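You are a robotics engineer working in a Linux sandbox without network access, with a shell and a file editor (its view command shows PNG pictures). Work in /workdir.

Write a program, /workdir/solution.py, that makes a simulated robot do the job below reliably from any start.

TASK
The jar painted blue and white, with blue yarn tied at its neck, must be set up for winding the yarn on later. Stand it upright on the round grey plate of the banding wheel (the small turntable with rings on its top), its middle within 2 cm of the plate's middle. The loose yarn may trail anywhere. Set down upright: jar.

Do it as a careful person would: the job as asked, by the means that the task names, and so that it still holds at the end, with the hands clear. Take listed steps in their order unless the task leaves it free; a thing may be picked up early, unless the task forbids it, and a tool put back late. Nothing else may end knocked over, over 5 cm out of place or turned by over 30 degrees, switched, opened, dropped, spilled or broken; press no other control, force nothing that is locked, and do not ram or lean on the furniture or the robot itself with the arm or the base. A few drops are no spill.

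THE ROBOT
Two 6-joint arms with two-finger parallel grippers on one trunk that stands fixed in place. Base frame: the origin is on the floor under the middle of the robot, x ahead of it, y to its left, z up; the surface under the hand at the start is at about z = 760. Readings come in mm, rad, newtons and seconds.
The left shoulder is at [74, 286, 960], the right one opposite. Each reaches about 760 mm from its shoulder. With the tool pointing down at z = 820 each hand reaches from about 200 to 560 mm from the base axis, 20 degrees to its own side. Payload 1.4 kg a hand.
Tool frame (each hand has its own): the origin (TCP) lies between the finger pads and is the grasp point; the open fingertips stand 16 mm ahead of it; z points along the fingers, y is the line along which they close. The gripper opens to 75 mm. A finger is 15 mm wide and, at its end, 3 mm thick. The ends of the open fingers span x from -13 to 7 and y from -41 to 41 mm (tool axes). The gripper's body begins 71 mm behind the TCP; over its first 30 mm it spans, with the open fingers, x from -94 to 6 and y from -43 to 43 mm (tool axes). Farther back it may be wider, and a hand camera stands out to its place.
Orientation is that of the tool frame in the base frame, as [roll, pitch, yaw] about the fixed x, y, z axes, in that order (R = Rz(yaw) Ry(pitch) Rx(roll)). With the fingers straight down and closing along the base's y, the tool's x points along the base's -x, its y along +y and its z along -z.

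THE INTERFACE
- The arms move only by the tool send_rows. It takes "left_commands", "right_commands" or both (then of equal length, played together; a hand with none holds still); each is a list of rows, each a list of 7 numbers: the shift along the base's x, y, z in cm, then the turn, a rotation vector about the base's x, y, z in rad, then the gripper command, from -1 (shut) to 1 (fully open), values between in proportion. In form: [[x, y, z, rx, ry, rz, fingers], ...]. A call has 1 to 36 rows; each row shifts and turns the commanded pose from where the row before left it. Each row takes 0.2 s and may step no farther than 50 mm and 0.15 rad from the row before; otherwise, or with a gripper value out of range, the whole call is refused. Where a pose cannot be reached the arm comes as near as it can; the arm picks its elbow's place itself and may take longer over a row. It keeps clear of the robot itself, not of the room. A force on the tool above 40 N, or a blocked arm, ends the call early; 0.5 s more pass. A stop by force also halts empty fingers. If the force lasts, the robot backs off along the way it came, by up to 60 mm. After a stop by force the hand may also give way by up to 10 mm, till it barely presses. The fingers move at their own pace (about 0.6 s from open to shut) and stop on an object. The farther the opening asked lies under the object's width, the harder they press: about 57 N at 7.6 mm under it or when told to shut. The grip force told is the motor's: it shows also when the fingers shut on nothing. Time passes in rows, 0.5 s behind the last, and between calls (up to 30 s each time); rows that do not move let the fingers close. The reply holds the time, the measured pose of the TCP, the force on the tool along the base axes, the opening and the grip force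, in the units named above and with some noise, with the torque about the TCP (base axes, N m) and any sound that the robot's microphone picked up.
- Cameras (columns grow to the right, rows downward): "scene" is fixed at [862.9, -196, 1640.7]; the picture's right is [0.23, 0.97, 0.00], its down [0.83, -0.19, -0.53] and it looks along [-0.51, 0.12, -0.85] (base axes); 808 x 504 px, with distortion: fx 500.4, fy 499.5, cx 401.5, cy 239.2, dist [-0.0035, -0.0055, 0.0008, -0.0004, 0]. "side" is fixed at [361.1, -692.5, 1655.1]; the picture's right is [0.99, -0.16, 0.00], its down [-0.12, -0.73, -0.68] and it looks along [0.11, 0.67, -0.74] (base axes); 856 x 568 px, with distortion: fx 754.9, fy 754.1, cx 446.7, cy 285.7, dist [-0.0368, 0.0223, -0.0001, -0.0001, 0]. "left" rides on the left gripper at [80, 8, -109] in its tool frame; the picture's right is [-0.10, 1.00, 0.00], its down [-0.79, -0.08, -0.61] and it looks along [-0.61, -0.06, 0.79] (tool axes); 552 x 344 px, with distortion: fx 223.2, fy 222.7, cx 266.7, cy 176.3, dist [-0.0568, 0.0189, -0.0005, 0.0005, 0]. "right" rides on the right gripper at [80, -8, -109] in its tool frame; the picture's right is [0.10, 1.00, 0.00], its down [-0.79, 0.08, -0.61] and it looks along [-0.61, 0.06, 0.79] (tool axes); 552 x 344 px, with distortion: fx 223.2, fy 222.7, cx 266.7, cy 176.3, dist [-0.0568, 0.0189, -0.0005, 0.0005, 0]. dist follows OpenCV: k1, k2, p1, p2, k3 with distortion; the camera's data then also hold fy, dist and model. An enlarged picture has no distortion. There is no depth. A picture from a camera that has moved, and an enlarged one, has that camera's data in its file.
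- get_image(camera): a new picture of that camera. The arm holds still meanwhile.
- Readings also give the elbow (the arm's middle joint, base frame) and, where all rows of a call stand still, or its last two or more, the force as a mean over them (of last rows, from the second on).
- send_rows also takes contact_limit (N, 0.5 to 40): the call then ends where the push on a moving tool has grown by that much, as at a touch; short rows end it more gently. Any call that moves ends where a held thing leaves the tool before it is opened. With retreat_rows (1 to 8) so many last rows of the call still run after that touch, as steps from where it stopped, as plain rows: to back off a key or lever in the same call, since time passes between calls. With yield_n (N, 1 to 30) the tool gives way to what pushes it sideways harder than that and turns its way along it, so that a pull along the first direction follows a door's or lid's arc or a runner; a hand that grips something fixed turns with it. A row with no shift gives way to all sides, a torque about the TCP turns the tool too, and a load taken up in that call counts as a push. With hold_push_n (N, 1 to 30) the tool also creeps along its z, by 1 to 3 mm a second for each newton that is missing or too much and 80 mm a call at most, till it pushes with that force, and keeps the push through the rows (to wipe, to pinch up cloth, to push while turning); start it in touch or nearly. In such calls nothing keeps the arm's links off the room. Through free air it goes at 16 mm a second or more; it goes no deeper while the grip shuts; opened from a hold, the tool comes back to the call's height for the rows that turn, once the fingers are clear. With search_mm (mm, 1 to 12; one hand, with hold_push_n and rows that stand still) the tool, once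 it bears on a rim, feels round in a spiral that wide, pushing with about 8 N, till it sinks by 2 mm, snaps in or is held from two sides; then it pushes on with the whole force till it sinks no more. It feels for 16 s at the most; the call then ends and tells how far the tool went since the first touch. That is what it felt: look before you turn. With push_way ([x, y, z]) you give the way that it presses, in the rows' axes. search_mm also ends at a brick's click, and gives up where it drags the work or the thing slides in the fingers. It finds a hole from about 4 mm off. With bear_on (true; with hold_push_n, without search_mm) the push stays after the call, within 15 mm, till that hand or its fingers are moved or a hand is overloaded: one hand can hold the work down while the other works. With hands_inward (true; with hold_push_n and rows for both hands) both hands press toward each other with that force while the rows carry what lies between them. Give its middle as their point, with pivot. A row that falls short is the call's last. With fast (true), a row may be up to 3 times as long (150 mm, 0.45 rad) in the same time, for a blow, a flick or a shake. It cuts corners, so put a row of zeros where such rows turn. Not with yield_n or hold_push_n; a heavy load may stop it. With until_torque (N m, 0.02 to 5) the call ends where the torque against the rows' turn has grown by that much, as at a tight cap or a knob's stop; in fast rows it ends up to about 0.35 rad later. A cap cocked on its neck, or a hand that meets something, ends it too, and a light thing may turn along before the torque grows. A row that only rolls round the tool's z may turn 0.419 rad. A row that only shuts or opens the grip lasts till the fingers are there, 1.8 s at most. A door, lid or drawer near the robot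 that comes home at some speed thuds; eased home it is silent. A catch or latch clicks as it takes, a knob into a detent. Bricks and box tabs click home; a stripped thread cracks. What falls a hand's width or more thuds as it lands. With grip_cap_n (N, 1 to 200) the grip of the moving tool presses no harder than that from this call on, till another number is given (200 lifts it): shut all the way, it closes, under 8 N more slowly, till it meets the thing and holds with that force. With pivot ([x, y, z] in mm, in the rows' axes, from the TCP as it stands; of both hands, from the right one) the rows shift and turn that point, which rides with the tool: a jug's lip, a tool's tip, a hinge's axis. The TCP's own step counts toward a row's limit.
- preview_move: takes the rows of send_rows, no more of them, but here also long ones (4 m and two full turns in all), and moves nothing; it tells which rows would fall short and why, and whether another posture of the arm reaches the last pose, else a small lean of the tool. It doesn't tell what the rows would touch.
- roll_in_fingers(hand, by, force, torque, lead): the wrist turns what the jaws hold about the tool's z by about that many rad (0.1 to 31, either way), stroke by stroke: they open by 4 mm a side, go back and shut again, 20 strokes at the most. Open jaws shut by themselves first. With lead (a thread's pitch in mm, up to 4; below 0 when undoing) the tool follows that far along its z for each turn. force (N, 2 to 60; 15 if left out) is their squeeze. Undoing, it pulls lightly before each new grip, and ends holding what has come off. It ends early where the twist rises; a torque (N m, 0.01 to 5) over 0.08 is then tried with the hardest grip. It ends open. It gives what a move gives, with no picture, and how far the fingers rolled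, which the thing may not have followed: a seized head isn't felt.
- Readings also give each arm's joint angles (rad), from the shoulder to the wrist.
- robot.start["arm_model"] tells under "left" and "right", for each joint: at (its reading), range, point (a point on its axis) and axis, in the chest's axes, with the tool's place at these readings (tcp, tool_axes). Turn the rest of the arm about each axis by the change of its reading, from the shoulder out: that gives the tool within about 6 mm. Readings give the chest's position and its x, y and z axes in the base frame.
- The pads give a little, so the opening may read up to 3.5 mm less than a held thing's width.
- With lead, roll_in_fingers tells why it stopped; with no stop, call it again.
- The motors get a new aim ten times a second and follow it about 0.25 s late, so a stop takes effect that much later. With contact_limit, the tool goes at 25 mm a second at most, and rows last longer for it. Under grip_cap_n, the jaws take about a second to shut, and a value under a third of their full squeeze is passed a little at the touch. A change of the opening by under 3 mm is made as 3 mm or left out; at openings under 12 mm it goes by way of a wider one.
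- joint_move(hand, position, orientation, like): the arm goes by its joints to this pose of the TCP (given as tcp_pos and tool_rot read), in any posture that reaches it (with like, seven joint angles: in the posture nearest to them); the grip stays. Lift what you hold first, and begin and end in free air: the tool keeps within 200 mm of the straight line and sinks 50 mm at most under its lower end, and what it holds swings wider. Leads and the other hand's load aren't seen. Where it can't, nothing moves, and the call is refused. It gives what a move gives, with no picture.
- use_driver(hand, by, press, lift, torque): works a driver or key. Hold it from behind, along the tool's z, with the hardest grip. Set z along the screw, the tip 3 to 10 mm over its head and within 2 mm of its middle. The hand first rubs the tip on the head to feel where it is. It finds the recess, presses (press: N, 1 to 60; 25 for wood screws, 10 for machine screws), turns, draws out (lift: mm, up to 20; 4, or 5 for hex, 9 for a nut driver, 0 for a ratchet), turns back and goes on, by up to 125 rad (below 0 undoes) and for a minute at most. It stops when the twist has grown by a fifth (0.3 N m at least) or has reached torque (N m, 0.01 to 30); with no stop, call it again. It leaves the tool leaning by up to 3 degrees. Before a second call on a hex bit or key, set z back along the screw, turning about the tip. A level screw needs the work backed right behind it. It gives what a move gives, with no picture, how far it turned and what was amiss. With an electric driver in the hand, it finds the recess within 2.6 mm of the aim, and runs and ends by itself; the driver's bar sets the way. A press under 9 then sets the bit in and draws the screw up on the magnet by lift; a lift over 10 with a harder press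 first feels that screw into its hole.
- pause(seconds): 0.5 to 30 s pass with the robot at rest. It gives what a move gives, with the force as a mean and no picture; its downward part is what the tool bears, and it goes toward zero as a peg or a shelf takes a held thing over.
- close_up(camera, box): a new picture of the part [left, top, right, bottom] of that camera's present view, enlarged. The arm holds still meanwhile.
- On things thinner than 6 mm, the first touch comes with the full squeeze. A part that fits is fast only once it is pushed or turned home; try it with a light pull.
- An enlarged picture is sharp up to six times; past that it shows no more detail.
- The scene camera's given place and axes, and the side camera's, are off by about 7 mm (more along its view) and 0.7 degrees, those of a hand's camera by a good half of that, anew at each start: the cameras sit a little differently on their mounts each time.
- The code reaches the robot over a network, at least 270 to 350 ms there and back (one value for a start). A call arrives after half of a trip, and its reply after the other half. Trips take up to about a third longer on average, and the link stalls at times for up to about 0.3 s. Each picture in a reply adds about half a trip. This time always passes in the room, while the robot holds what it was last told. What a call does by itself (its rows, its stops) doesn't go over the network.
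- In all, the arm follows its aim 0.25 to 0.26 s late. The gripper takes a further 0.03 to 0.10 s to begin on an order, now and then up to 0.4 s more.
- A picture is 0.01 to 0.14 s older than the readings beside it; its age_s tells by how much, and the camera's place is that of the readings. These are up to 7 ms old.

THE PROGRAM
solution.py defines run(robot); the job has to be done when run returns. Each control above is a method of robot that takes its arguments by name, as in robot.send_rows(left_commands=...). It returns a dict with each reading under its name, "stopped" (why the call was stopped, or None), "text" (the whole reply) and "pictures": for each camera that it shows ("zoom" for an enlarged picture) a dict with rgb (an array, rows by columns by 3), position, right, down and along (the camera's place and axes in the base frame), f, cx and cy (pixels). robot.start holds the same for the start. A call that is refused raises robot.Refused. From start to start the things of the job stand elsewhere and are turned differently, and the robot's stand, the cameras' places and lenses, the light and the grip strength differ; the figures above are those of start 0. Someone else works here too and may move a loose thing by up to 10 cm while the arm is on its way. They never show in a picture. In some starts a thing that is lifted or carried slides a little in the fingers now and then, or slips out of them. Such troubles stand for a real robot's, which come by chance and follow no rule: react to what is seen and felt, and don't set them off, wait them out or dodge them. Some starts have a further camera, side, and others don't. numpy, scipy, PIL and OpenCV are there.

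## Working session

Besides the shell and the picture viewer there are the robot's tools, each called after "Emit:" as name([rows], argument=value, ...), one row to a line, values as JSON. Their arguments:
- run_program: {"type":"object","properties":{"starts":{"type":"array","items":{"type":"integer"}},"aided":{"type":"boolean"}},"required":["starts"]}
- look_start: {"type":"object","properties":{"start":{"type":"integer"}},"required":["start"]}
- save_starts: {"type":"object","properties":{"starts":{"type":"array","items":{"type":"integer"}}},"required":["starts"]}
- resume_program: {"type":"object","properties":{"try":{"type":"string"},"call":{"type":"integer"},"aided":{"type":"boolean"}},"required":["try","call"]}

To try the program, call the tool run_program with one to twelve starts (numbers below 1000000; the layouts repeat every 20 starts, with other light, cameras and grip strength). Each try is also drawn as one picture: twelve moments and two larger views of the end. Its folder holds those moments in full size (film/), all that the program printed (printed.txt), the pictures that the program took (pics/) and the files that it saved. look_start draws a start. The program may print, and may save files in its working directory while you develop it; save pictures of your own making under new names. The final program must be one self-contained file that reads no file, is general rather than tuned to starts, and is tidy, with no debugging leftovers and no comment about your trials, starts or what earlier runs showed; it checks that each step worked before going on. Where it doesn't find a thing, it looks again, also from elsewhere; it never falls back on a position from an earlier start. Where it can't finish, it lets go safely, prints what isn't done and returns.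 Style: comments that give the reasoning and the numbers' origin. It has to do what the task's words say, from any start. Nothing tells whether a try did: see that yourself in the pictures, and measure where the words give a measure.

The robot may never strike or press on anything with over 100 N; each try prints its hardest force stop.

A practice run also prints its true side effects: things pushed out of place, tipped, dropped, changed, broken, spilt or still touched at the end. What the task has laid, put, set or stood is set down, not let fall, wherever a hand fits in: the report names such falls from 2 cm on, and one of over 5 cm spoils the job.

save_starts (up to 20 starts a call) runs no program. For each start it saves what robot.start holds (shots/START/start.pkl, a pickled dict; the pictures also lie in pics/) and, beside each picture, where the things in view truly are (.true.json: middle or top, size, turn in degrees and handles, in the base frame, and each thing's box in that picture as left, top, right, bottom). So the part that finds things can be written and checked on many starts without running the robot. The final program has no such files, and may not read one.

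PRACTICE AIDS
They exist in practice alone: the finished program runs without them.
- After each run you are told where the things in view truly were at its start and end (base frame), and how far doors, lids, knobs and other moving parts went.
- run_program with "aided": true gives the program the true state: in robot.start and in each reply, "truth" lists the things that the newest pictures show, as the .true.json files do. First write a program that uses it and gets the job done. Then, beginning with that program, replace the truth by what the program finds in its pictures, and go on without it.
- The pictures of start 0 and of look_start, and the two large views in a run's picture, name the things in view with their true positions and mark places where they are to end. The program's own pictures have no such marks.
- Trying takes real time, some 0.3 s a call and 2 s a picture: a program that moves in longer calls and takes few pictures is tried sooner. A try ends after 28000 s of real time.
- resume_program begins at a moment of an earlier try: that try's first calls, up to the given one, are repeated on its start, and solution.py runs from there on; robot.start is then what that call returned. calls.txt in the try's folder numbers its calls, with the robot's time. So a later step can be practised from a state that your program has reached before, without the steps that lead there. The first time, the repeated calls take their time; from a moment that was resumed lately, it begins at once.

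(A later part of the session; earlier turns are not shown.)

Emit:
run_program(starts=[318204,57725,640886,999107,203448,86169,471330,725591,14852,536913,892374,367035])

```text
start 318204: the program ran to its end; ended at 251 s after 153 calls; force stops 0; side effects: none; picture: runs/044_start318204/film.png
truly, at the start (base frame, mm): leaf-patterned jar middle [709.0, -54.0, 827.0], turned -89.0 degrees; banding wheel top [445.0, 50.0, 820.0], turned -135.0 degrees; banding wheel head middle [445.0, 50.0, 814.0], turned to -0.0 degrees (shut 0.0, open 360.0); banding wheel middle [445.0, 50.0, 781.0], turned -135.0 degrees; length of yarn middle [554.0, -130.0, 768.0]; pearl flower middle [291.0, -424.0, 762.0], turned -135.0 degrees; pearl flower middle [278.0, -436.0, 762.0], turned -118.0 degrees; pearl flower middle [305.0, -438.0, 762.0], turned -50.0 degrees; pearl flower middle [292.0, -450.0, 762.0], turned -33.0 degrees; pearl flower middle [265.0, -449.0, 762.0], turned -101.0 degrees; pearl flower middle [319.0, -452.0, 762.0], turned 35.0 degrees; pearl flower middle [279.0, -463.0, 762.0], turned -16.0 degrees; pearl flower middle [306.0, -465.0, 762.0], turned 52.0 degrees; pearl flower middle [253.0, -462.0, 762.0], turned -84.0 degrees; backing card middle [279.0, -463.0, 760.0], turned -135.0 degrees; pearl flower middle [294.0, -477.0, 762.0], turned 69.0 degrees
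truly, at the end (base frame, mm): leaf-patterned jar middle [445.0, 52.0, 888.0], turned -140.0 degrees; glue gun switch middle [255.0, -650.0, 854.0], slid to 0.0 (shut 0.0, open 13.0); pearl flower middle [240.0, -474.0, 762.0], turned -67.0 degrees; pearl flower middle [253.0, -462.0, 762.0], turned -84.0 degrees; pearl flower middle [254.0, -489.0, 762.0], turned 18.0 degrees; pearl flower middle [267.0, -476.0, 762.0], turned 1.0 degrees; pearl flower middle [265.0, -449.0, 762.0], turned -101.0 degrees; pearl flower middle [279.0, -463.0, 762.0], turned -16.0 degrees; pearl flower middle [268.0, -503.0, 762.0], turned 103.0 degrees; pearl flower middle [281.0, -490.0, 762.0], turned 86.0 degrees; pearl flower middle [278.0, -436.0, 762.0], turned -118.0 degrees; backing card middle [279.0, -463.0, 760.0], turned -135.0 degrees; pearl flower middle [294.0, -477.0, 762.0], turned 69.0 degrees; pearl flower middle [292.0, -450.0, 762.0], turned -33.0 degrees; pearl flower middle [306.0, -465.0, 762.0], turned 52.0 degrees; pearl flower middle [291.0, -424.0, 762.0], turned -135.0 degrees
truly, parts that move: banding wheel head turns from 0 (shut) to 360 (open) degrees: -0 at the start, -0.3 to 0.1 on the way, -0.2 at the end; white tea light button slides from 0 (shut) to 2 (open) mm: -0 at the start, -0 to -0 on the way, -0 at the end; yellow tea light button slides from 0 (shut) to 2 (open) mm: -0 at the start, -0 to -0 on the way, -0 at the end; pink tea light button slides from 0 (shut) to 2 (open) mm: -0 at the start, -0 to -0 on the way, -0 at the end; glue gun switch slides from 0 (shut) to 13 (open) mm: 0 at the start, 0 to 0 on the way, 0 at the end
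Done: the jar stands 3 mm from the plate's middle.

start 57725: the program ran to its end; ended at 153 s after 90 calls; force stops 0; side effects: none; picture: runs/044_start57725/film.png
truly, at the start (base frame, mm): leaf-patterned jar middle [539.0, -59.0, 827.0], turned 77.0 degrees; banding wheel top [445.0, 50.0, 820.0], turned -135.0 degrees; banding wheel head middle [445.0, 50.0, 814.0], turned to -0.0 degrees (shut 0.0, open 360.0); banding wheel middle [445.0, 50.0, 781.0], turned -135.0 degrees; pearl flower middle [291.0, -424.0, 762.0], turned -135.0 degrees; pearl flower middle [278.0, -436.0, 762.0], turned -118.0 degrees; pearl flower middle [305.0, -438.0, 762.0], turned -50.0 degrees; pearl flower middle [292.0, -450.0, 762.0], turned -33.0 degrees; pearl flower middle [265.0, -449.0, 762.0], turned -101.0 degrees; pearl flower middle [319.0, -452.0, 762.0], turned 35.0 degrees; pearl flower middle [279.0, -463.0, 762.0], turned -16.0 degrees; pearl flower middle [253.0, -462.0, 762.0], turned -84.0 degrees; pearl flower middle [306.0, -465.0, 762.0], turned 52.0 degrees; backing card middle [279.0, -463.0, 760.0], turned -135.0 degrees; length of yarn middle [621.0, -199.0, 767.0]; pearl flower middle [267.0, -476.0, 762.0], turned 1.0 degrees
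truly, at the end (base frame, mm): leaf-patterned jar middle [445.0, 53.0, 888.0], turned 50.0 degrees; banding wheel top [445.0, 50.0, 820.0], turned -135.0 degrees; glue gun switch middle [255.0, -650.0, 854.0], slid to 0.0 (shut 0.0, open 13.0); pearl flower middle [240.0, -474.0, 762.0], turned -67.0 degrees; pearl flower middle [253.0, -462.0, 762.0], turned -84.0 degrees; pearl flower middle [254.0, -489.0, 762.0], turned 18.0 degrees; pearl flower middle [267.0, -476.0, 762.0], turned 1.0 degrees; pearl flower middle [265.0, -449.0, 762.0], turned -101.0 degrees; pearl flower middle [279.0, -463.0, 762.0], turned -16.0 degrees; pearl flower middle [268.0, -503.0, 762.0], turned 103.0 degrees; pearl flower middle [281.0, -490.0, 762.0], turned 86.0 degrees; pearl flower middle [278.0, -436.0, 762.0], turned -118.0 degrees; backing card middle [279.0, -463.0, 760.0], turned -135.0 degrees; pearl flower middle [294.0, -477.0, 762.0], turned 69.0 degrees; pearl flower middle [292.0, -450.0, 762.0], turned -33.0 degrees; pearl flower middle [306.0, -465.0, 762.0], turned 52.0 degrees
truly, parts that move: banding wheel head turns from 0 (shut) to 360 (open) degrees: -0 at the start, -3.2 to -0 on the way, -0.3 at the end; glue gun switch slides from 0 (shut) to 13 (open) mm: 0 at the start, 0 to 0 on the way, 0 at the end
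Done: the jar stands 4 mm from the plate's middle.

start 640886: the program ran to its end; ended at 141 s after 93 calls; force stops 0; side effects: none; picture: runs/044_start640886/film.png
truly, at the start (base frame, mm): leaf-patterned jar middle [672.0, 13.0, 827.0], turned 16.0 degrees; banding wheel top [481.0, 85.0, 820.0], turned -135.0 degrees; banding wheel head middle [481.0, 85.0, 814.0], turned to -0.0 degrees (shut 0.0, open 360.0); banding wheel middle [481.0, 85.0, 781.0], turned -135.0 degrees; pearl flower middle [326.0, -388.0, 762.0], turned -135.0 degrees; length of yarn middle [572.0, -56.0, 768.0]; pearl flower middle [313.0, -401.0, 762.0], turned -118.0 degrees; pearl flower middle [340.0, -402.0, 762.0], turned -50.0 degrees; pearl flower middle [301.0, -414.0, 762.0], turned -101.0 degrees; pearl flower middle [327.0, -415.0, 762.0], turned -33.0 degrees; pearl flower middle [288.0, -426.0, 762.0], turned -84.0 degrees; pearl flower middle [354.0, -416.0, 762.0], turned 35.0 degrees; pearl flower middle [315.0, -428.0, 762.0], turned -16.0 degrees; backing card middle [315.0, -428.0, 760.0], turned -135.0 degrees; pearl flower middle [275.0, -439.0, 762.0], turned -67.0 degrees; pearl flower middle [342.0, -429.0, 762.0], turned 52.0 degrees
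truly, at the end (base frame, mm): leaf-patterned jar middle [484.0, 89.0, 888.0], turned 38.0 degrees; banding wheel top [481.0, 85.0, 820.0], turned -136.0 degrees; glue gun switch middle [291.0, -614.0, 854.0], slid to 0.0 (shut 0.0, open 13.0); glue gun middle [288.0, -610.0, 808.0], turned 120.0 degrees; hot-melt rod in the glue gun middle [319.0, -664.0, 856.0], slid to 0.0 (shut 0.0, open 46.0); wooden heart middle [212.0, -445.0, 762.0], turned -135.0 degrees; pearl flower middle [275.0, -439.0, 762.0], turned -67.0 degrees; pearl flower middle [289.0, -453.0, 762.0], turned 18.0 degrees; wooden star middle [179.0, -485.0, 762.0], turned -110.0 degrees; pearl flower middle [288.0, -426.0, 762.0], turned -84.0 degrees; pearl flower middle [301.0, -414.0, 762.0], turned -101.0 degrees; glue gun trigger middle [292.0, -617.0, 793.0], turned to -0.0 degrees (shut 0.0, open 22.0); backing card middle [315.0, -428.0, 760.0], turned -135.0 degrees; wooden heart middle [141.0, -516.0, 762.0], turned -85.0 degrees; glitter foam strip middle [354.0, -524.0, 761.0], turned -132.0 degrees; glitter foam strip middle [396.0, -488.0, 761.0], turned -138.0 degrees
truly, parts that move: banding wheel head turns from 0 (shut) to 360 (open) degrees: -0 at the start, -0.9 to -0 on the way, -0.9 at the end; white tea light button slides from 0 (shut) to 2 (open) mm: -0 at the start, -0 to -0 on the way, -0 at the end; glue gun switch slides from 0 (shut) to 13 (open) mm: 0 at the start, 0 to 0 on the way, 0 at the end; hot-melt rod in the glue gun slides from 0 (shut) to 46 (open) mm: 0 at the start, 0 to 0 on the way, 0 at the end; glue gun trigger turns from 0 (shut) to 22 (open) degrees: -0 at the start, -0 to -0 on the way, -0 at the end
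Done: the jar stands 6 mm from the plate's middle.

start 999107: the program ran to its end; ended at 150 s after 90 calls; force stops 0; side effects: none; picture: runs/044_start999107/film.png
truly, at the start (base frame, mm): leaf-patterned jar middle [753.0, -118.0, 827.0], turned 62.0 degrees; banding wheel top [481.0, 85.0, 820.0], turned -135.0 degrees; banding wheel head middle [481.0, 85.0, 814.0], turned to -0.0 degrees (shut 0.0, open 360.0); banding wheel middle [481.0, 85.0, 781.0], turned -135.0 degrees; pearl flower middle [326.0, -388.0, 762.0], turned -135.0 degrees; pearl flower middle [313.0, -401.0, 762.0], turned -118.0 degrees; pearl flower middle [340.0, -402.0, 762.0], turned -50.0 degrees; pearl flower middle [301.0, -414.0, 762.0], turned -101.0 degrees; pearl flower middle [327.0, -415.0, 762.0], turned -33.0 degrees; pearl flower middle [354.0, -416.0, 762.0], turned 35.0 degrees; pearl flower middle [288.0, -426.0, 762.0], turned -84.0 degrees; pearl flower middle [315.0, -428.0, 762.0], turned -16.0 degrees; backing card middle [315.0, -428.0, 760.0], turned -135.0 degrees; pearl flower middle [342.0, -429.0, 762.0], turned 52.0 degrees; pearl flower middle [275.0, -439.0, 762.0], turned -67.0 degrees; pearl flower middle [302.0, -440.0, 762.0], turned 1.0 degrees
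truly, at the end (base frame, mm): leaf-patterned jar middle [480.0, 93.0, 888.0], turned 57.0 degrees; banding wheel top [481.0, 85.0, 820.0], turned -136.0 degrees; glue gun switch middle [291.0, -614.0, 854.0], slid to 0.0 (shut 0.0, open 13.0); pearl flower middle [275.0, -439.0, 762.0], turned -67.0 degrees; pearl flower middle [289.0, -453.0, 762.0], turned 18.0 degrees; wooden heart middle [212.0, -445.0, 762.0], turned -135.0 degrees; pearl flower middle [288.0, -426.0, 762.0], turned -84.0 degrees; glue gun middle [288.0, -610.0, 808.0], turned 120.0 degrees; pearl flower middle [301.0, -414.0, 762.0], turned -101.0 degrees; pearl flower middle [315.0, -428.0, 762.0], turned -16.0 degrees; wooden star middle [179.0, -485.0, 762.0], turned -110.0 degrees; hot-melt rod in the glue gun middle [319.0, -664.0, 856.0], slid to 0.0 (shut 0.0, open 46.0); backing card middle [315.0, -428.0, 760.0], turned -135.0 degrees; pearl flower middle [329.0, -442.0, 762.0], turned 69.0 degrees; pearl flower middle [313.0, -401.0, 762.0], turned -118.0 degrees; pearl flower middle [327.0, -415.0, 762.0], turned -33.0 degrees
truly, parts that move: banding wheel head turns from 0 (shut) to 360 (open) degrees: -0 at the start, -1.8 to -0 on the way, -1.4 at the end; yellow tea light button slides from 0 (shut) to 2 (open) mm: -0 at the start, -0 to -0 on the way, -0 at the end; glue gun trigger turns from 0 (shut) to 22 (open) degrees: -0 at the start, -0 to -0 on the way, -0 at the end; glue gun switch slides from 0 (shut) to 13 (open) mm: 0 at the start, 0 to 0 on the way, 0 at the end; hot-melt rod in the glue gun slides from 0 (shut) to 46 (open) mm: 0 at the start, 0 to 0 on the way, 0 at the end
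Done: the jar stands 9 mm from the plate's middle.

start 203448: the program ran to its end; ended at 143 s after 92 calls; force stops 0; side effects: none; picture: runs/044_start203448/film.png
truly, at the start (base frame, mm): leaf-patterned jar middle [599.0, -159.0, 827.0], turned -170.0 degrees; banding wheel top [445.0, -21.0, 820.0], turned -135.0 degrees; banding wheel head middle [445.0, -21.0, 814.0], turned to -0.0 degrees (shut 0.0, open 360.0); banding wheel middle [445.0, -21.0, 781.0], turned -135.0 degrees; pearl flower middle [291.0, -494.0, 762.0], turned -135.0 degrees; pearl flower middle [305.0, -508.0, 762.0], turned -50.0 degrees; pearl flower middle [278.0, -507.0, 762.0], turned -118.0 degrees; pearl flower middle [292.0, -521.0, 762.0], turned -33.0 degrees; pearl flower middle [319.0, -522.0, 762.0], turned 35.0 degrees; pearl flower middle [265.0, -520.0, 762.0], turned -101.0 degrees; pearl flower middle [306.0, -535.0, 762.0], turned 52.0 degrees; pearl flower middle [279.0, -534.0, 762.0], turned -16.0 degrees; backing card middle [279.0, -534.0, 760.0], turned -135.0 degrees; pearl flower middle [253.0, -532.0, 762.0], turned -84.0 degrees; pearl flower middle [294.0, -548.0, 762.0], turned 69.0 degrees; pearl flower middle [267.0, -547.0, 762.0], turned 1.0 degrees
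truly, at the end (base frame, mm): leaf-patterned jar middle [445.0, -20.0, 888.0], turned -145.0 degrees; banding wheel top [445.0, -21.0, 820.0], turned -134.0 degrees; pearl flower middle [278.0, -507.0, 762.0], turned -118.0 degrees; pearl flower middle [265.0, -520.0, 762.0], turned -101.0 degrees; pearl flower middle [291.0, -494.0, 762.0], turned -135.0 degrees; pearl flower middle [253.0, -532.0, 762.0], turned -84.0 degrees; pearl flower middle [292.0, -521.0, 762.0], turned -33.0 degrees; pearl flower middle [279.0, -534.0, 762.0], turned -16.0 degrees; pearl flower middle [240.0, -545.0, 762.0], turned -67.0 degrees; pearl flower middle [305.0, -508.0, 762.0], turned -50.0 degrees; pearl flower middle [267.0, -547.0, 762.0], turned 1.0 degrees; backing card middle [279.0, -534.0, 760.0], turned -135.0 degrees; pearl flower middle [254.0, -559.0, 762.0], turned 18.0 degrees; pearl flower middle [306.0, -535.0, 762.0], turned 52.0 degrees; pearl flower middle [294.0, -548.0, 762.0], turned 69.0 degrees; pearl flower middle [319.0, -522.0, 762.0], turned 35.0 degrees
truly, parts that move: banding wheel head turns from 0 (shut) to 360 (open) degrees: -0 at the start, -0 to 3.1 on the way, 1.5 at the end; white tea light button slides from 0 (shut) to 2 (open) mm: -0 at the start, -0 to -0 on the way, -0 at the end; yellow tea light button slides from 0 (shut) to 2 (open) mm: -0 at the start, -0 to -0 on the way, -0 at the end
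Done: the jar stands 2 mm from the plate's middle.

start 86169: the program ran to its end; ended at 139 s after 94 calls; force stops 0; side effects: none; picture: runs/044_start86169/film.png
truly, at the start (base frame, mm): leaf-patterned jar middle [622.0, -56.0, 827.0], turned -149.0 degrees; banding wheel top [445.0, 50.0, 820.0], turned -135.0 degrees; banding wheel head middle [445.0, 50.0, 814.0], turned to -0.0 degrees (shut 0.0, open 360.0); banding wheel middle [445.0, 50.0, 781.0], turned -135.0 degrees; pearl flower middle [291.0, -424.0, 762.0], turned -135.0 degrees; pearl flower middle [278.0, -436.0, 762.0], turned -118.0 degrees; pearl flower middle [305.0, -438.0, 762.0], turned -50.0 degrees; pearl flower middle [292.0, -450.0, 762.0], turned -33.0 degrees; pearl flower middle [265.0, -449.0, 762.0], turned -101.0 degrees; pearl flower middle [319.0, -452.0, 762.0], turned 35.0 degrees; pearl flower middle [279.0, -463.0, 762.0], turned -16.0 degrees; pearl flower middle [253.0, -462.0, 762.0], turned -84.0 degrees; pearl flower middle [306.0, -465.0, 762.0], turned 52.0 degrees; backing card middle [279.0, -463.0, 760.0], turned -135.0 degrees; pearl flower middle [267.0, -476.0, 762.0], turned 1.0 degrees; pearl flower middle [294.0, -477.0, 762.0], turned 69.0 degrees
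truly, at the end (base frame, mm): leaf-patterned jar middle [446.0, 54.0, 888.0], turned -136.0 degrees; banding wheel top [445.0, 50.0, 820.0], turned -137.0 degrees; glue gun switch middle [255.0, -650.0, 854.0], slid to 0.0 (shut 0.0, open 13.0); pearl flower middle [240.0, -474.0, 762.0], turned -67.0 degrees; pearl flower middle [253.0, -462.0, 762.0], turned -84.0 degrees; pearl flower middle [254.0, -489.0, 762.0], turned 18.0 degrees; pearl flower middle [267.0, -476.0, 762.0], turned 1.0 degrees; pearl flower middle [265.0, -449.0, 762.0], turned -101.0 degrees; pearl flower middle [279.0, -463.0, 762.0], turned -16.0 degrees; pearl flower middle [268.0, -503.0, 762.0], turned 103.0 degrees; pearl flower middle [281.0, -490.0, 762.0], turned 86.0 degrees; pearl flower middle [278.0, -436.0, 762.0], turned -118.0 degrees; backing card middle [279.0, -463.0, 760.0], turned -135.0 degrees; pearl flower middle [294.0, -477.0, 762.0], turned 69.0 degrees; pearl flower middle [292.0, -450.0, 762.0], turned -33.0 degrees; pearl flower middle [306.0, -465.0, 762.0], turned 52.0 degrees
truly, parts that move: banding wheel head turns from 0 (shut) to 360 (open) degrees: -0 at the start, -4.6 to -0 on the way, -1.9 at the end; white tea light button slides from 0 (shut) to 2 (open) mm: -0 at the start, -0 to -0 on the way, -0 at the end; glue gun switch slides from 0 (shut) to 13 (open) mm: 0 at the start, 0 to 0 on the way, 0 at the end
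Done: the jar stands 4 mm from the plate's middle.

start 471330: the program ran to its end; ended at 250 s after 153 calls; force stops 0; side effects: none; picture: runs/044_start471330/film.png
truly, at the start (base frame, mm): leaf-patterned jar middle [714.0, -106.0, 827.0], turned -88.0 degrees; banding wheel top [445.0, 50.0, 820.0], turned -135.0 degrees; glue gun switch middle [255.0, -650.0, 854.0], slid to 0.0 (shut 0.0, open 13.0); pearl flower middle [253.0, -462.0, 762.0], turned -84.0 degrees; pearl flower middle [240.0, -474.0, 762.0], turned -67.0 degrees; pearl flower middle [265.0, -449.0, 762.0], turned -101.0 degrees; pearl flower middle [254.0, -489.0, 762.0], turned 18.0 degrees; pearl flower middle [279.0, -463.0, 762.0], turned -16.0 degrees; pearl flower middle [281.0, -490.0, 762.0], turned 86.0 degrees; pearl flower middle [268.0, -503.0, 762.0], turned 103.0 degrees; backing card middle [279.0, -463.0, 760.0], turned -135.0 degrees; pearl flower middle [294.0, -477.0, 762.0], turned 69.0 degrees; pearl flower middle [292.0, -450.0, 762.0], turned -33.0 degrees; pearl flower middle [306.0, -465.0, 762.0], turned 52.0 degrees; pearl flower middle [305.0, -438.0, 762.0], turned -50.0 degrees; pearl flower middle [319.0, -452.0, 762.0], turned 35.0 degrees
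truly, at the end (base frame, mm): leaf-patterned jar middle [445.0, 51.0, 888.0], turned -136.0 degrees; banding wheel top [445.0, 50.0, 820.0], turned -134.0 degrees; glue gun switch middle [255.0, -650.0, 854.0], slid to 0.0 (shut 0.0, open 13.0); pearl flower middle [253.0, -462.0, 762.0], turned -84.0 degrees; pearl flower middle [240.0, -474.0, 762.0], turned -67.0 degrees; pearl flower middle [267.0, -476.0, 762.0], turned 1.0 degrees; pearl flower middle [265.0, -449.0, 762.0], turned -101.0 degrees; pearl flower middle [254.0, -489.0, 762.0], turned 18.0 degrees; pearl flower middle [279.0, -463.0, 762.0], turned -16.0 degrees; pearl flower middle [281.0, -490.0, 762.0], turned 86.0 degrees; pearl flower middle [278.0, -436.0, 762.0], turned -118.0 degrees; pearl flower middle [268.0, -503.0, 762.0], turned 103.0 degrees; backing card middle [279.0, -463.0, 760.0], turned -135.0 degrees; pearl flower middle [292.0, -450.0, 762.0], turned -33.0 degrees; pearl flower middle [294.0, -477.0, 762.0], turned 69.0 degrees; pearl flower middle [306.0, -465.0, 762.0], turned 52.0 degrees
truly, parts that move: glue gun switch slides from 0 (shut) to 13 (open) mm: 0 at the start, 0 to 0 on the way, 0 at the end; banding wheel head turns from 0 (shut) to 360 (open) degrees: -0 at the start, -3.9 to 0.6 on the way, 0.6 at the end; white tea light button slides from 0 (shut) to 2 (open) mm: -0 at the start, -0 to -0 on the way, -0 at the end; yellow tea light button slides from 0 (shut) to 2 (open) mm: -0 at the start, -0 to -0 on the way, -0 at the end; pink tea light button slides from 0 (shut) to 2 (open) mm: -0 at the start, -0 to -0 on the way, -0 at the end; hot-melt rod in the glue gun slides from 0 (shut) to 46 (open) mm: 0 at the start, 0 to 0 on the way, 0 at the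 end; glue gun trigger turns from 0 (shut) to 22 (open) degrees: -0 at the start, -0 to -0 on the way, -0 at the end
Done: the jar stands 2 mm from the plate's middle.

start 725591: the program ran to its end; ended at 149 s after 92 calls; force stops 0; side effects: none; picture: runs/044_start725591/film.png
truly, at the start (base frame, mm): leaf-patterned jar middle [656.0, -58.0, 827.0], turned 42.0 degrees; banding wheel top [410.0, 14.0, 820.0], turned -135.0 degrees; banding wheel head middle [410.0, 14.0, 814.0], turned to -0.0 degrees (shut 0.0, open 360.0); banding wheel middle [410.0, 14.0, 781.0], turned -135.0 degrees; pearl flower middle [255.0, -459.0, 762.0], turned -135.0 degrees; pearl flower middle [269.0, -473.0, 762.0], turned -50.0 degrees; pearl flower middle [243.0, -472.0, 762.0], turned -118.0 degrees; pearl flower middle [284.0, -487.0, 762.0], turned 35.0 degrees; pearl flower middle [257.0, -486.0, 762.0], turned -33.0 degrees; pearl flower middle [230.0, -484.0, 762.0], turned -101.0 degrees; pearl flower middle [271.0, -500.0, 762.0], turned 52.0 degrees; pearl flower middle [244.0, -498.0, 762.0], turned -16.0 degrees; backing card middle [244.0, -498.0, 760.0], turned -135.0 degrees; length of yarn middle [641.0, -219.0, 767.0]; pearl flower middle [217.0, -497.0, 762.0], turned -84.0 degrees; pearl flower middle [258.0, -513.0, 762.0], turned 69.0 degrees
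truly, at the end (base frame, mm): leaf-patterned jar middle [414.0, 15.0, 888.0], turned 43.0 degrees; banding wheel top [410.0, 14.0, 820.0], turned -136.0 degrees; pearl flower middle [243.0, -472.0, 762.0], turned -118.0 degrees; pearl flower middle [255.0, -459.0, 762.0], turned -135.0 degrees; pearl flower middle [257.0, -486.0, 762.0], turned -33.0 degrees; pearl flower middle [269.0, -473.0, 762.0], turned -50.0 degrees; pearl flower middle [230.0, -484.0, 762.0], turned -101.0 degrees; pearl flower middle [244.0, -498.0, 762.0], turned -16.0 degrees; pearl flower middle [271.0, -500.0, 762.0], turned 52.0 degrees; pearl flower middle [284.0, -487.0, 762.0], turned 35.0 degrees; pearl flower middle [217.0, -497.0, 762.0], turned -84.0 degrees; backing card middle [244.0, -498.0, 760.0], turned -135.0 degrees; pearl flower middle [231.0, -511.0, 762.0], turned 1.0 degrees; pearl flower middle [258.0, -513.0, 762.0], turned 69.0 degrees; pearl flower middle [245.0, -525.0, 762.0], turned 86.0 degrees; pearl flower middle [204.0, -510.0, 762.0], turned -67.0 degrees
truly, parts that move: banding wheel head turns from 0 (shut) to 360 (open) degrees: -0 at the start, -4.1 to -0 on the way, -0.6 at the end; white tea light button slides from 0 (shut) to 2 (open) mm: -0 at the start, -0 to -0 on the way, -0 at the end
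Done: the jar stands 4 mm from the plate's middle.

start 14852: the program ran to its end; ended at 143 s after 96 calls; force stops 0; side effects: none; picture: runs/044_start14852/film.png
truly, at the start (base frame, mm): leaf-patterned jar middle [541.0, -49.0, 827.0], turned -146.0 degrees; banding wheel top [445.0, 50.0, 820.0], turned -135.0 degrees; banding wheel head middle [445.0, 50.0, 814.0], turned to -0.0 degrees (shut 0.0, open 360.0); banding wheel middle [445.0, 50.0, 781.0], turned -135.0 degrees; length of yarn middle [523.0, -129.0, 772.0]; pearl flower middle [291.0, -424.0, 762.0], turned -135.0 degrees; pearl flower middle [278.0, -436.0, 762.0], turned -118.0 degrees; pearl flower middle [305.0, -438.0, 762.0], turned -50.0 degrees; pearl flower middle [292.0, -450.0, 762.0], turned -33.0 degrees; pearl flower middle [265.0, -449.0, 762.0], turned -101.0 degrees; pearl flower middle [319.0, -452.0, 762.0], turned 35.0 degrees; pearl flower middle [279.0, -463.0, 762.0], turned -16.0 degrees; pearl flower middle [306.0, -465.0, 762.0], turned 52.0 degrees; pearl flower middle [253.0, -462.0, 762.0], turned -84.0 degrees; backing card middle [279.0, -463.0, 760.0], turned -135.0 degrees; pearl flower middle [294.0, -477.0, 762.0], turned 69.0 degrees
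truly, at the end (base frame, mm): leaf-patterned jar middle [445.0, 49.0, 888.0], turned -138.0 degrees; banding wheel top [445.0, 50.0, 820.0], turned -132.0 degrees; glue gun switch middle [255.0, -650.0, 854.0], slid to 0.0 (shut 0.0, open 13.0); pearl flower middle [253.0, -462.0, 762.0], turned -84.0 degrees; pearl flower middle [240.0, -474.0, 762.0], turned -67.0 degrees; pearl flower middle [267.0, -476.0, 762.0], turned 1.0 degrees; pearl flower middle [265.0, -449.0, 762.0], turned -101.0 degrees; pearl flower middle [254.0, -489.0, 762.0], turned 18.0 degrees; pearl flower middle [279.0, -463.0, 762.0], turned -16.0 degrees; pearl flower middle [281.0, -490.0, 762.0], turned 86.0 degrees; pearl flower middle [278.0, -436.0, 762.0], turned -118.0 degrees; pearl flower middle [268.0, -503.0, 762.0], turned 103.0 degrees; backing card middle [279.0, -463.0, 760.0], turned -135.0 degrees; pearl flower middle [292.0, -450.0, 762.0], turned -33.0 degrees; pearl flower middle [294.0, -477.0, 762.0], turned 69.0 degrees; pearl flower middle [291.0, -424.0, 762.0], turned -135.0 degrees
truly, parts that move: banding wheel head turns from 0 (shut) to 360 (open) degrees: -0 at the start, -0 to 6 on the way, 3.2 at the end; glue gun switch slides from 0 (shut) to 13 (open) mm: 0 at the start, 0 to 0 on the way, 0 at the end; hot-melt rod in the glue gun slides from 0 (shut) to 46 (open) mm: 0 at the start, 0 to 0 on the way, 0 at the end; glue gun trigger turns from 0 (shut) to 22 (open) degrees: -0 at the start, -0 to -0 on the way, -0 at the end; leaf punch lever turns from 0 (shut) to 14 (open) degrees: -0 at the start, -0 to -0 on the way, -0 at the end
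Done: the jar stands 1 mm from the plate's middle.

start 536913: the program ran to its end; ended at 144 s after 92 calls; force stops 0; side effects: none; picture: runs/044_start536913/film.png
truly, at the start (base frame, mm): leaf-patterned jar middle [537.0, -55.0, 827.0], turned 58.0 degrees; banding wheel top [445.0, 50.0, 820.0], turned -135.0 degrees; banding wheel head middle [445.0, 50.0, 814.0], turned to -0.0 degrees (shut 0.0, open 360.0); banding wheel middle [445.0, 50.0, 781.0], turned -135.0 degrees; length of yarn middle [569.0, -213.0, 767.0]; pearl flower middle [291.0, -424.0, 762.0], turned -135.0 degrees; pearl flower middle [278.0, -436.0, 762.0], turned -118.0 degrees; pearl flower middle [305.0, -438.0, 762.0], turned -50.0 degrees; pearl flower middle [292.0, -450.0, 762.0], turned -33.0 degrees; pearl flower middle [265.0, -449.0, 762.0], turned -101.0 degrees; pearl flower middle [319.0, -452.0, 762.0], turned 35.0 degrees; pearl flower middle [279.0, -463.0, 762.0], turned -16.0 degrees; pearl flower middle [306.0, -465.0, 762.0], turned 52.0 degrees; pearl flower middle [253.0, -462.0, 762.0], turned -84.0 degrees; backing card middle [279.0, -463.0, 760.0], turned -135.0 degrees; pearl flower middle [267.0, -476.0, 762.0], turned 1.0 degrees
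truly, at the end (base frame, mm): leaf-patterned jar middle [447.0, 53.0, 888.0], turned 43.0 degrees; banding wheel top [445.0, 50.0, 820.0], turned -139.0 degrees; glue gun switch middle [255.0, -650.0, 854.0], slid to 0.0 (shut 0.0, open 13.0); pearl flower middle [240.0, -474.0, 762.0], turned -67.0 degrees; pearl flower middle [254.0, -489.0, 762.0], turned 18.0 degrees; pearl flower middle [253.0, -462.0, 762.0], turned -84.0 degrees; pearl flower middle [267.0, -476.0, 762.0], turned 1.0 degrees; pearl flower middle [268.0, -503.0, 762.0], turned 103.0 degrees; pearl flower middle [265.0, -449.0, 762.0], turned -101.0 degrees; pearl flower middle [279.0, -463.0, 762.0], turned -16.0 degrees; pearl flower middle [281.0, -490.0, 762.0], turned 86.0 degrees; pearl flower middle [294.0, -477.0, 762.0], turned 69.0 degrees; backing card middle [279.0, -463.0, 760.0], turned -135.0 degrees; pearl flower middle [278.0, -436.0, 762.0], turned -118.0 degrees; pearl flower middle [292.0, -450.0, 762.0], turned -33.0 degrees; pearl flower middle [306.0, -465.0, 762.0], turned 52.0 degrees
truly, parts that move: banding wheel head turns from 0 (shut) to 360 (open) degrees: -0 at the start, -4.7 to -0 on the way, -4.5 at the end; glue gun switch slides from 0 (shut) to 13 (open) mm: 0 at the start, 0 to 0 on the way, 0 at the end
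Done: the jar stands 3 mm from the plate's middle.

start 892374: the program ran to its end; ended at 142 s after 93 calls; force stops 0; side effects: none; picture: runs/044_start892374/film.png
truly, at the start (base frame, mm): leaf-patterned jar middle [552.0, -58.0, 827.0], turned 162.0 degrees; banding wheel top [410.0, 14.0, 820.0], turned -135.0 degrees; banding wheel head middle [410.0, 14.0, 814.0], turned to -0.0 degrees (shut 0.0, open 360.0); banding wheel middle [410.0, 14.0, 781.0], turned -135.0 degrees; pearl flower middle [255.0, -459.0, 762.0], turned -135.0 degrees; pearl flower middle [269.0, -473.0, 762.0], turned -50.0 degrees; pearl flower middle [243.0, -472.0, 762.0], turned -118.0 degrees; pearl flower middle [257.0, -486.0, 762.0], turned -33.0 degrees; pearl flower middle [284.0, -487.0, 762.0], turned 35.0 degrees; pearl flower middle [230.0, -484.0, 762.0], turned -101.0 degrees; pearl flower middle [271.0, -500.0, 762.0], turned 52.0 degrees; pearl flower middle [244.0, -498.0, 762.0], turned -16.0 degrees; backing card middle [244.0, -498.0, 760.0], turned -135.0 degrees; pearl flower middle [217.0, -497.0, 762.0], turned -84.0 degrees; pearl flower middle [258.0, -513.0, 762.0], turned 69.0 degrees; pearl flower middle [231.0, -511.0, 762.0], turned 1.0 degrees
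truly, at the end (base frame, mm): leaf-patterned jar middle [411.0, 13.0, 888.0], turned 140.0 degrees; pearl flower middle [243.0, -472.0, 762.0], turned -118.0 degrees; pearl flower middle [255.0, -459.0, 762.0], turned -135.0 degrees; pearl flower middle [257.0, -486.0, 762.0], turned -33.0 degrees; pearl flower middle [269.0, -473.0, 762.0], turned -50.0 degrees; pearl flower middle [230.0, -484.0, 762.0], turned -101.0 degrees; pearl flower middle [244.0, -498.0, 762.0], turned -16.0 degrees; pearl flower middle [271.0, -500.0, 762.0], turned 52.0 degrees; pearl flower middle [284.0, -487.0, 762.0], turned 35.0 degrees; pearl flower middle [217.0, -497.0, 762.0], turned -84.0 degrees; backing card middle [244.0, -498.0, 760.0], turned -135.0 degrees; pearl flower middle [258.0, -513.0, 762.0], turned 69.0 degrees; pearl flower middle [231.0, -511.0, 762.0], turned 1.0 degrees; pearl flower middle [245.0, -525.0, 762.0], turned 86.0 degrees; pearl flower middle [204.0, -510.0, 762.0], turned -67.0 degrees; pearl flower middle [219.0, -524.0, 762.0], turned 18.0 degrees
truly, parts that move: banding wheel head turns from 0 (shut) to 360 (open) degrees: -0 at the start, -0 to 8.8 on the way, 4.8 at the end
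Done: the jar stands 2 mm from the plate's middle.

start 367035: the program ran to its end; ended at 132 s after 91 calls; force stops 0; side effects: none; picture: runs/044_start367035/film.png
truly, at the start (base frame, mm): leaf-patterned jar middle [544.0, -35.0, 827.0], turned 152.0 degrees; banding wheel top [410.0, 14.0, 820.0], turned -135.0 degrees; banding wheel head middle [410.0, 14.0, 814.0], turned to -0.0 degrees (shut 0.0, open 360.0); banding wheel middle [410.0, 14.0, 781.0], turned -135.0 degrees; pearl flower middle [255.0, -459.0, 762.0], turned -135.0 degrees; pearl flower middle [243.0, -472.0, 762.0], turned -118.0 degrees; pearl flower middle [269.0, -473.0, 762.0], turned -50.0 degrees
truly, at the end (base frame, mm): leaf-patterned jar middle [412.0, 12.0, 887.0], turned 141.0 degrees; banding wheel top [410.0, 14.0, 820.0], turned -134.0 degrees; pearl flower middle [243.0, -472.0, 762.0], turned -118.0 degrees; pearl flower middle [255.0, -459.0, 762.0], turned -135.0 degrees; pearl flower middle [257.0, -486.0, 762.0], turned -33.0 degrees; pearl flower middle [269.0, -473.0, 762.0], turned -50.0 degrees; pearl flower middle [230.0, -484.0, 762.0], turned -101.0 degrees; pearl flower middle [244.0, -499.0, 762.0], turned -16.0 degrees; pearl flower middle [271.0, -500.0, 762.0], turned 52.0 degrees; pearl flower middle [284.0, -487.0, 762.0], turned 35.0 degrees; pearl flower middle [217.0, -497.0, 762.0], turned -84.0 degrees; backing card middle [244.0, -499.0, 760.0], turned -135.0 degrees; pearl flower middle [258.0, -513.0, 762.0], turned 69.0 degrees; pearl flower middle [231.0, -511.0, 762.0], turned 1.0 degrees; pearl flower middle [245.0, -525.0, 762.0], turned 86.0 degrees; pearl flower middle [204.0, -510.0, 762.0], turned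 -67.0 degrees
truly, parts that move: banding wheel head turns from 0 (shut) to 360 (open) degrees: -0 at the start, -0 to 1.2 on the way, 1.2 at the end
Done: the jar stands 4 mm from the plate's middle.
```

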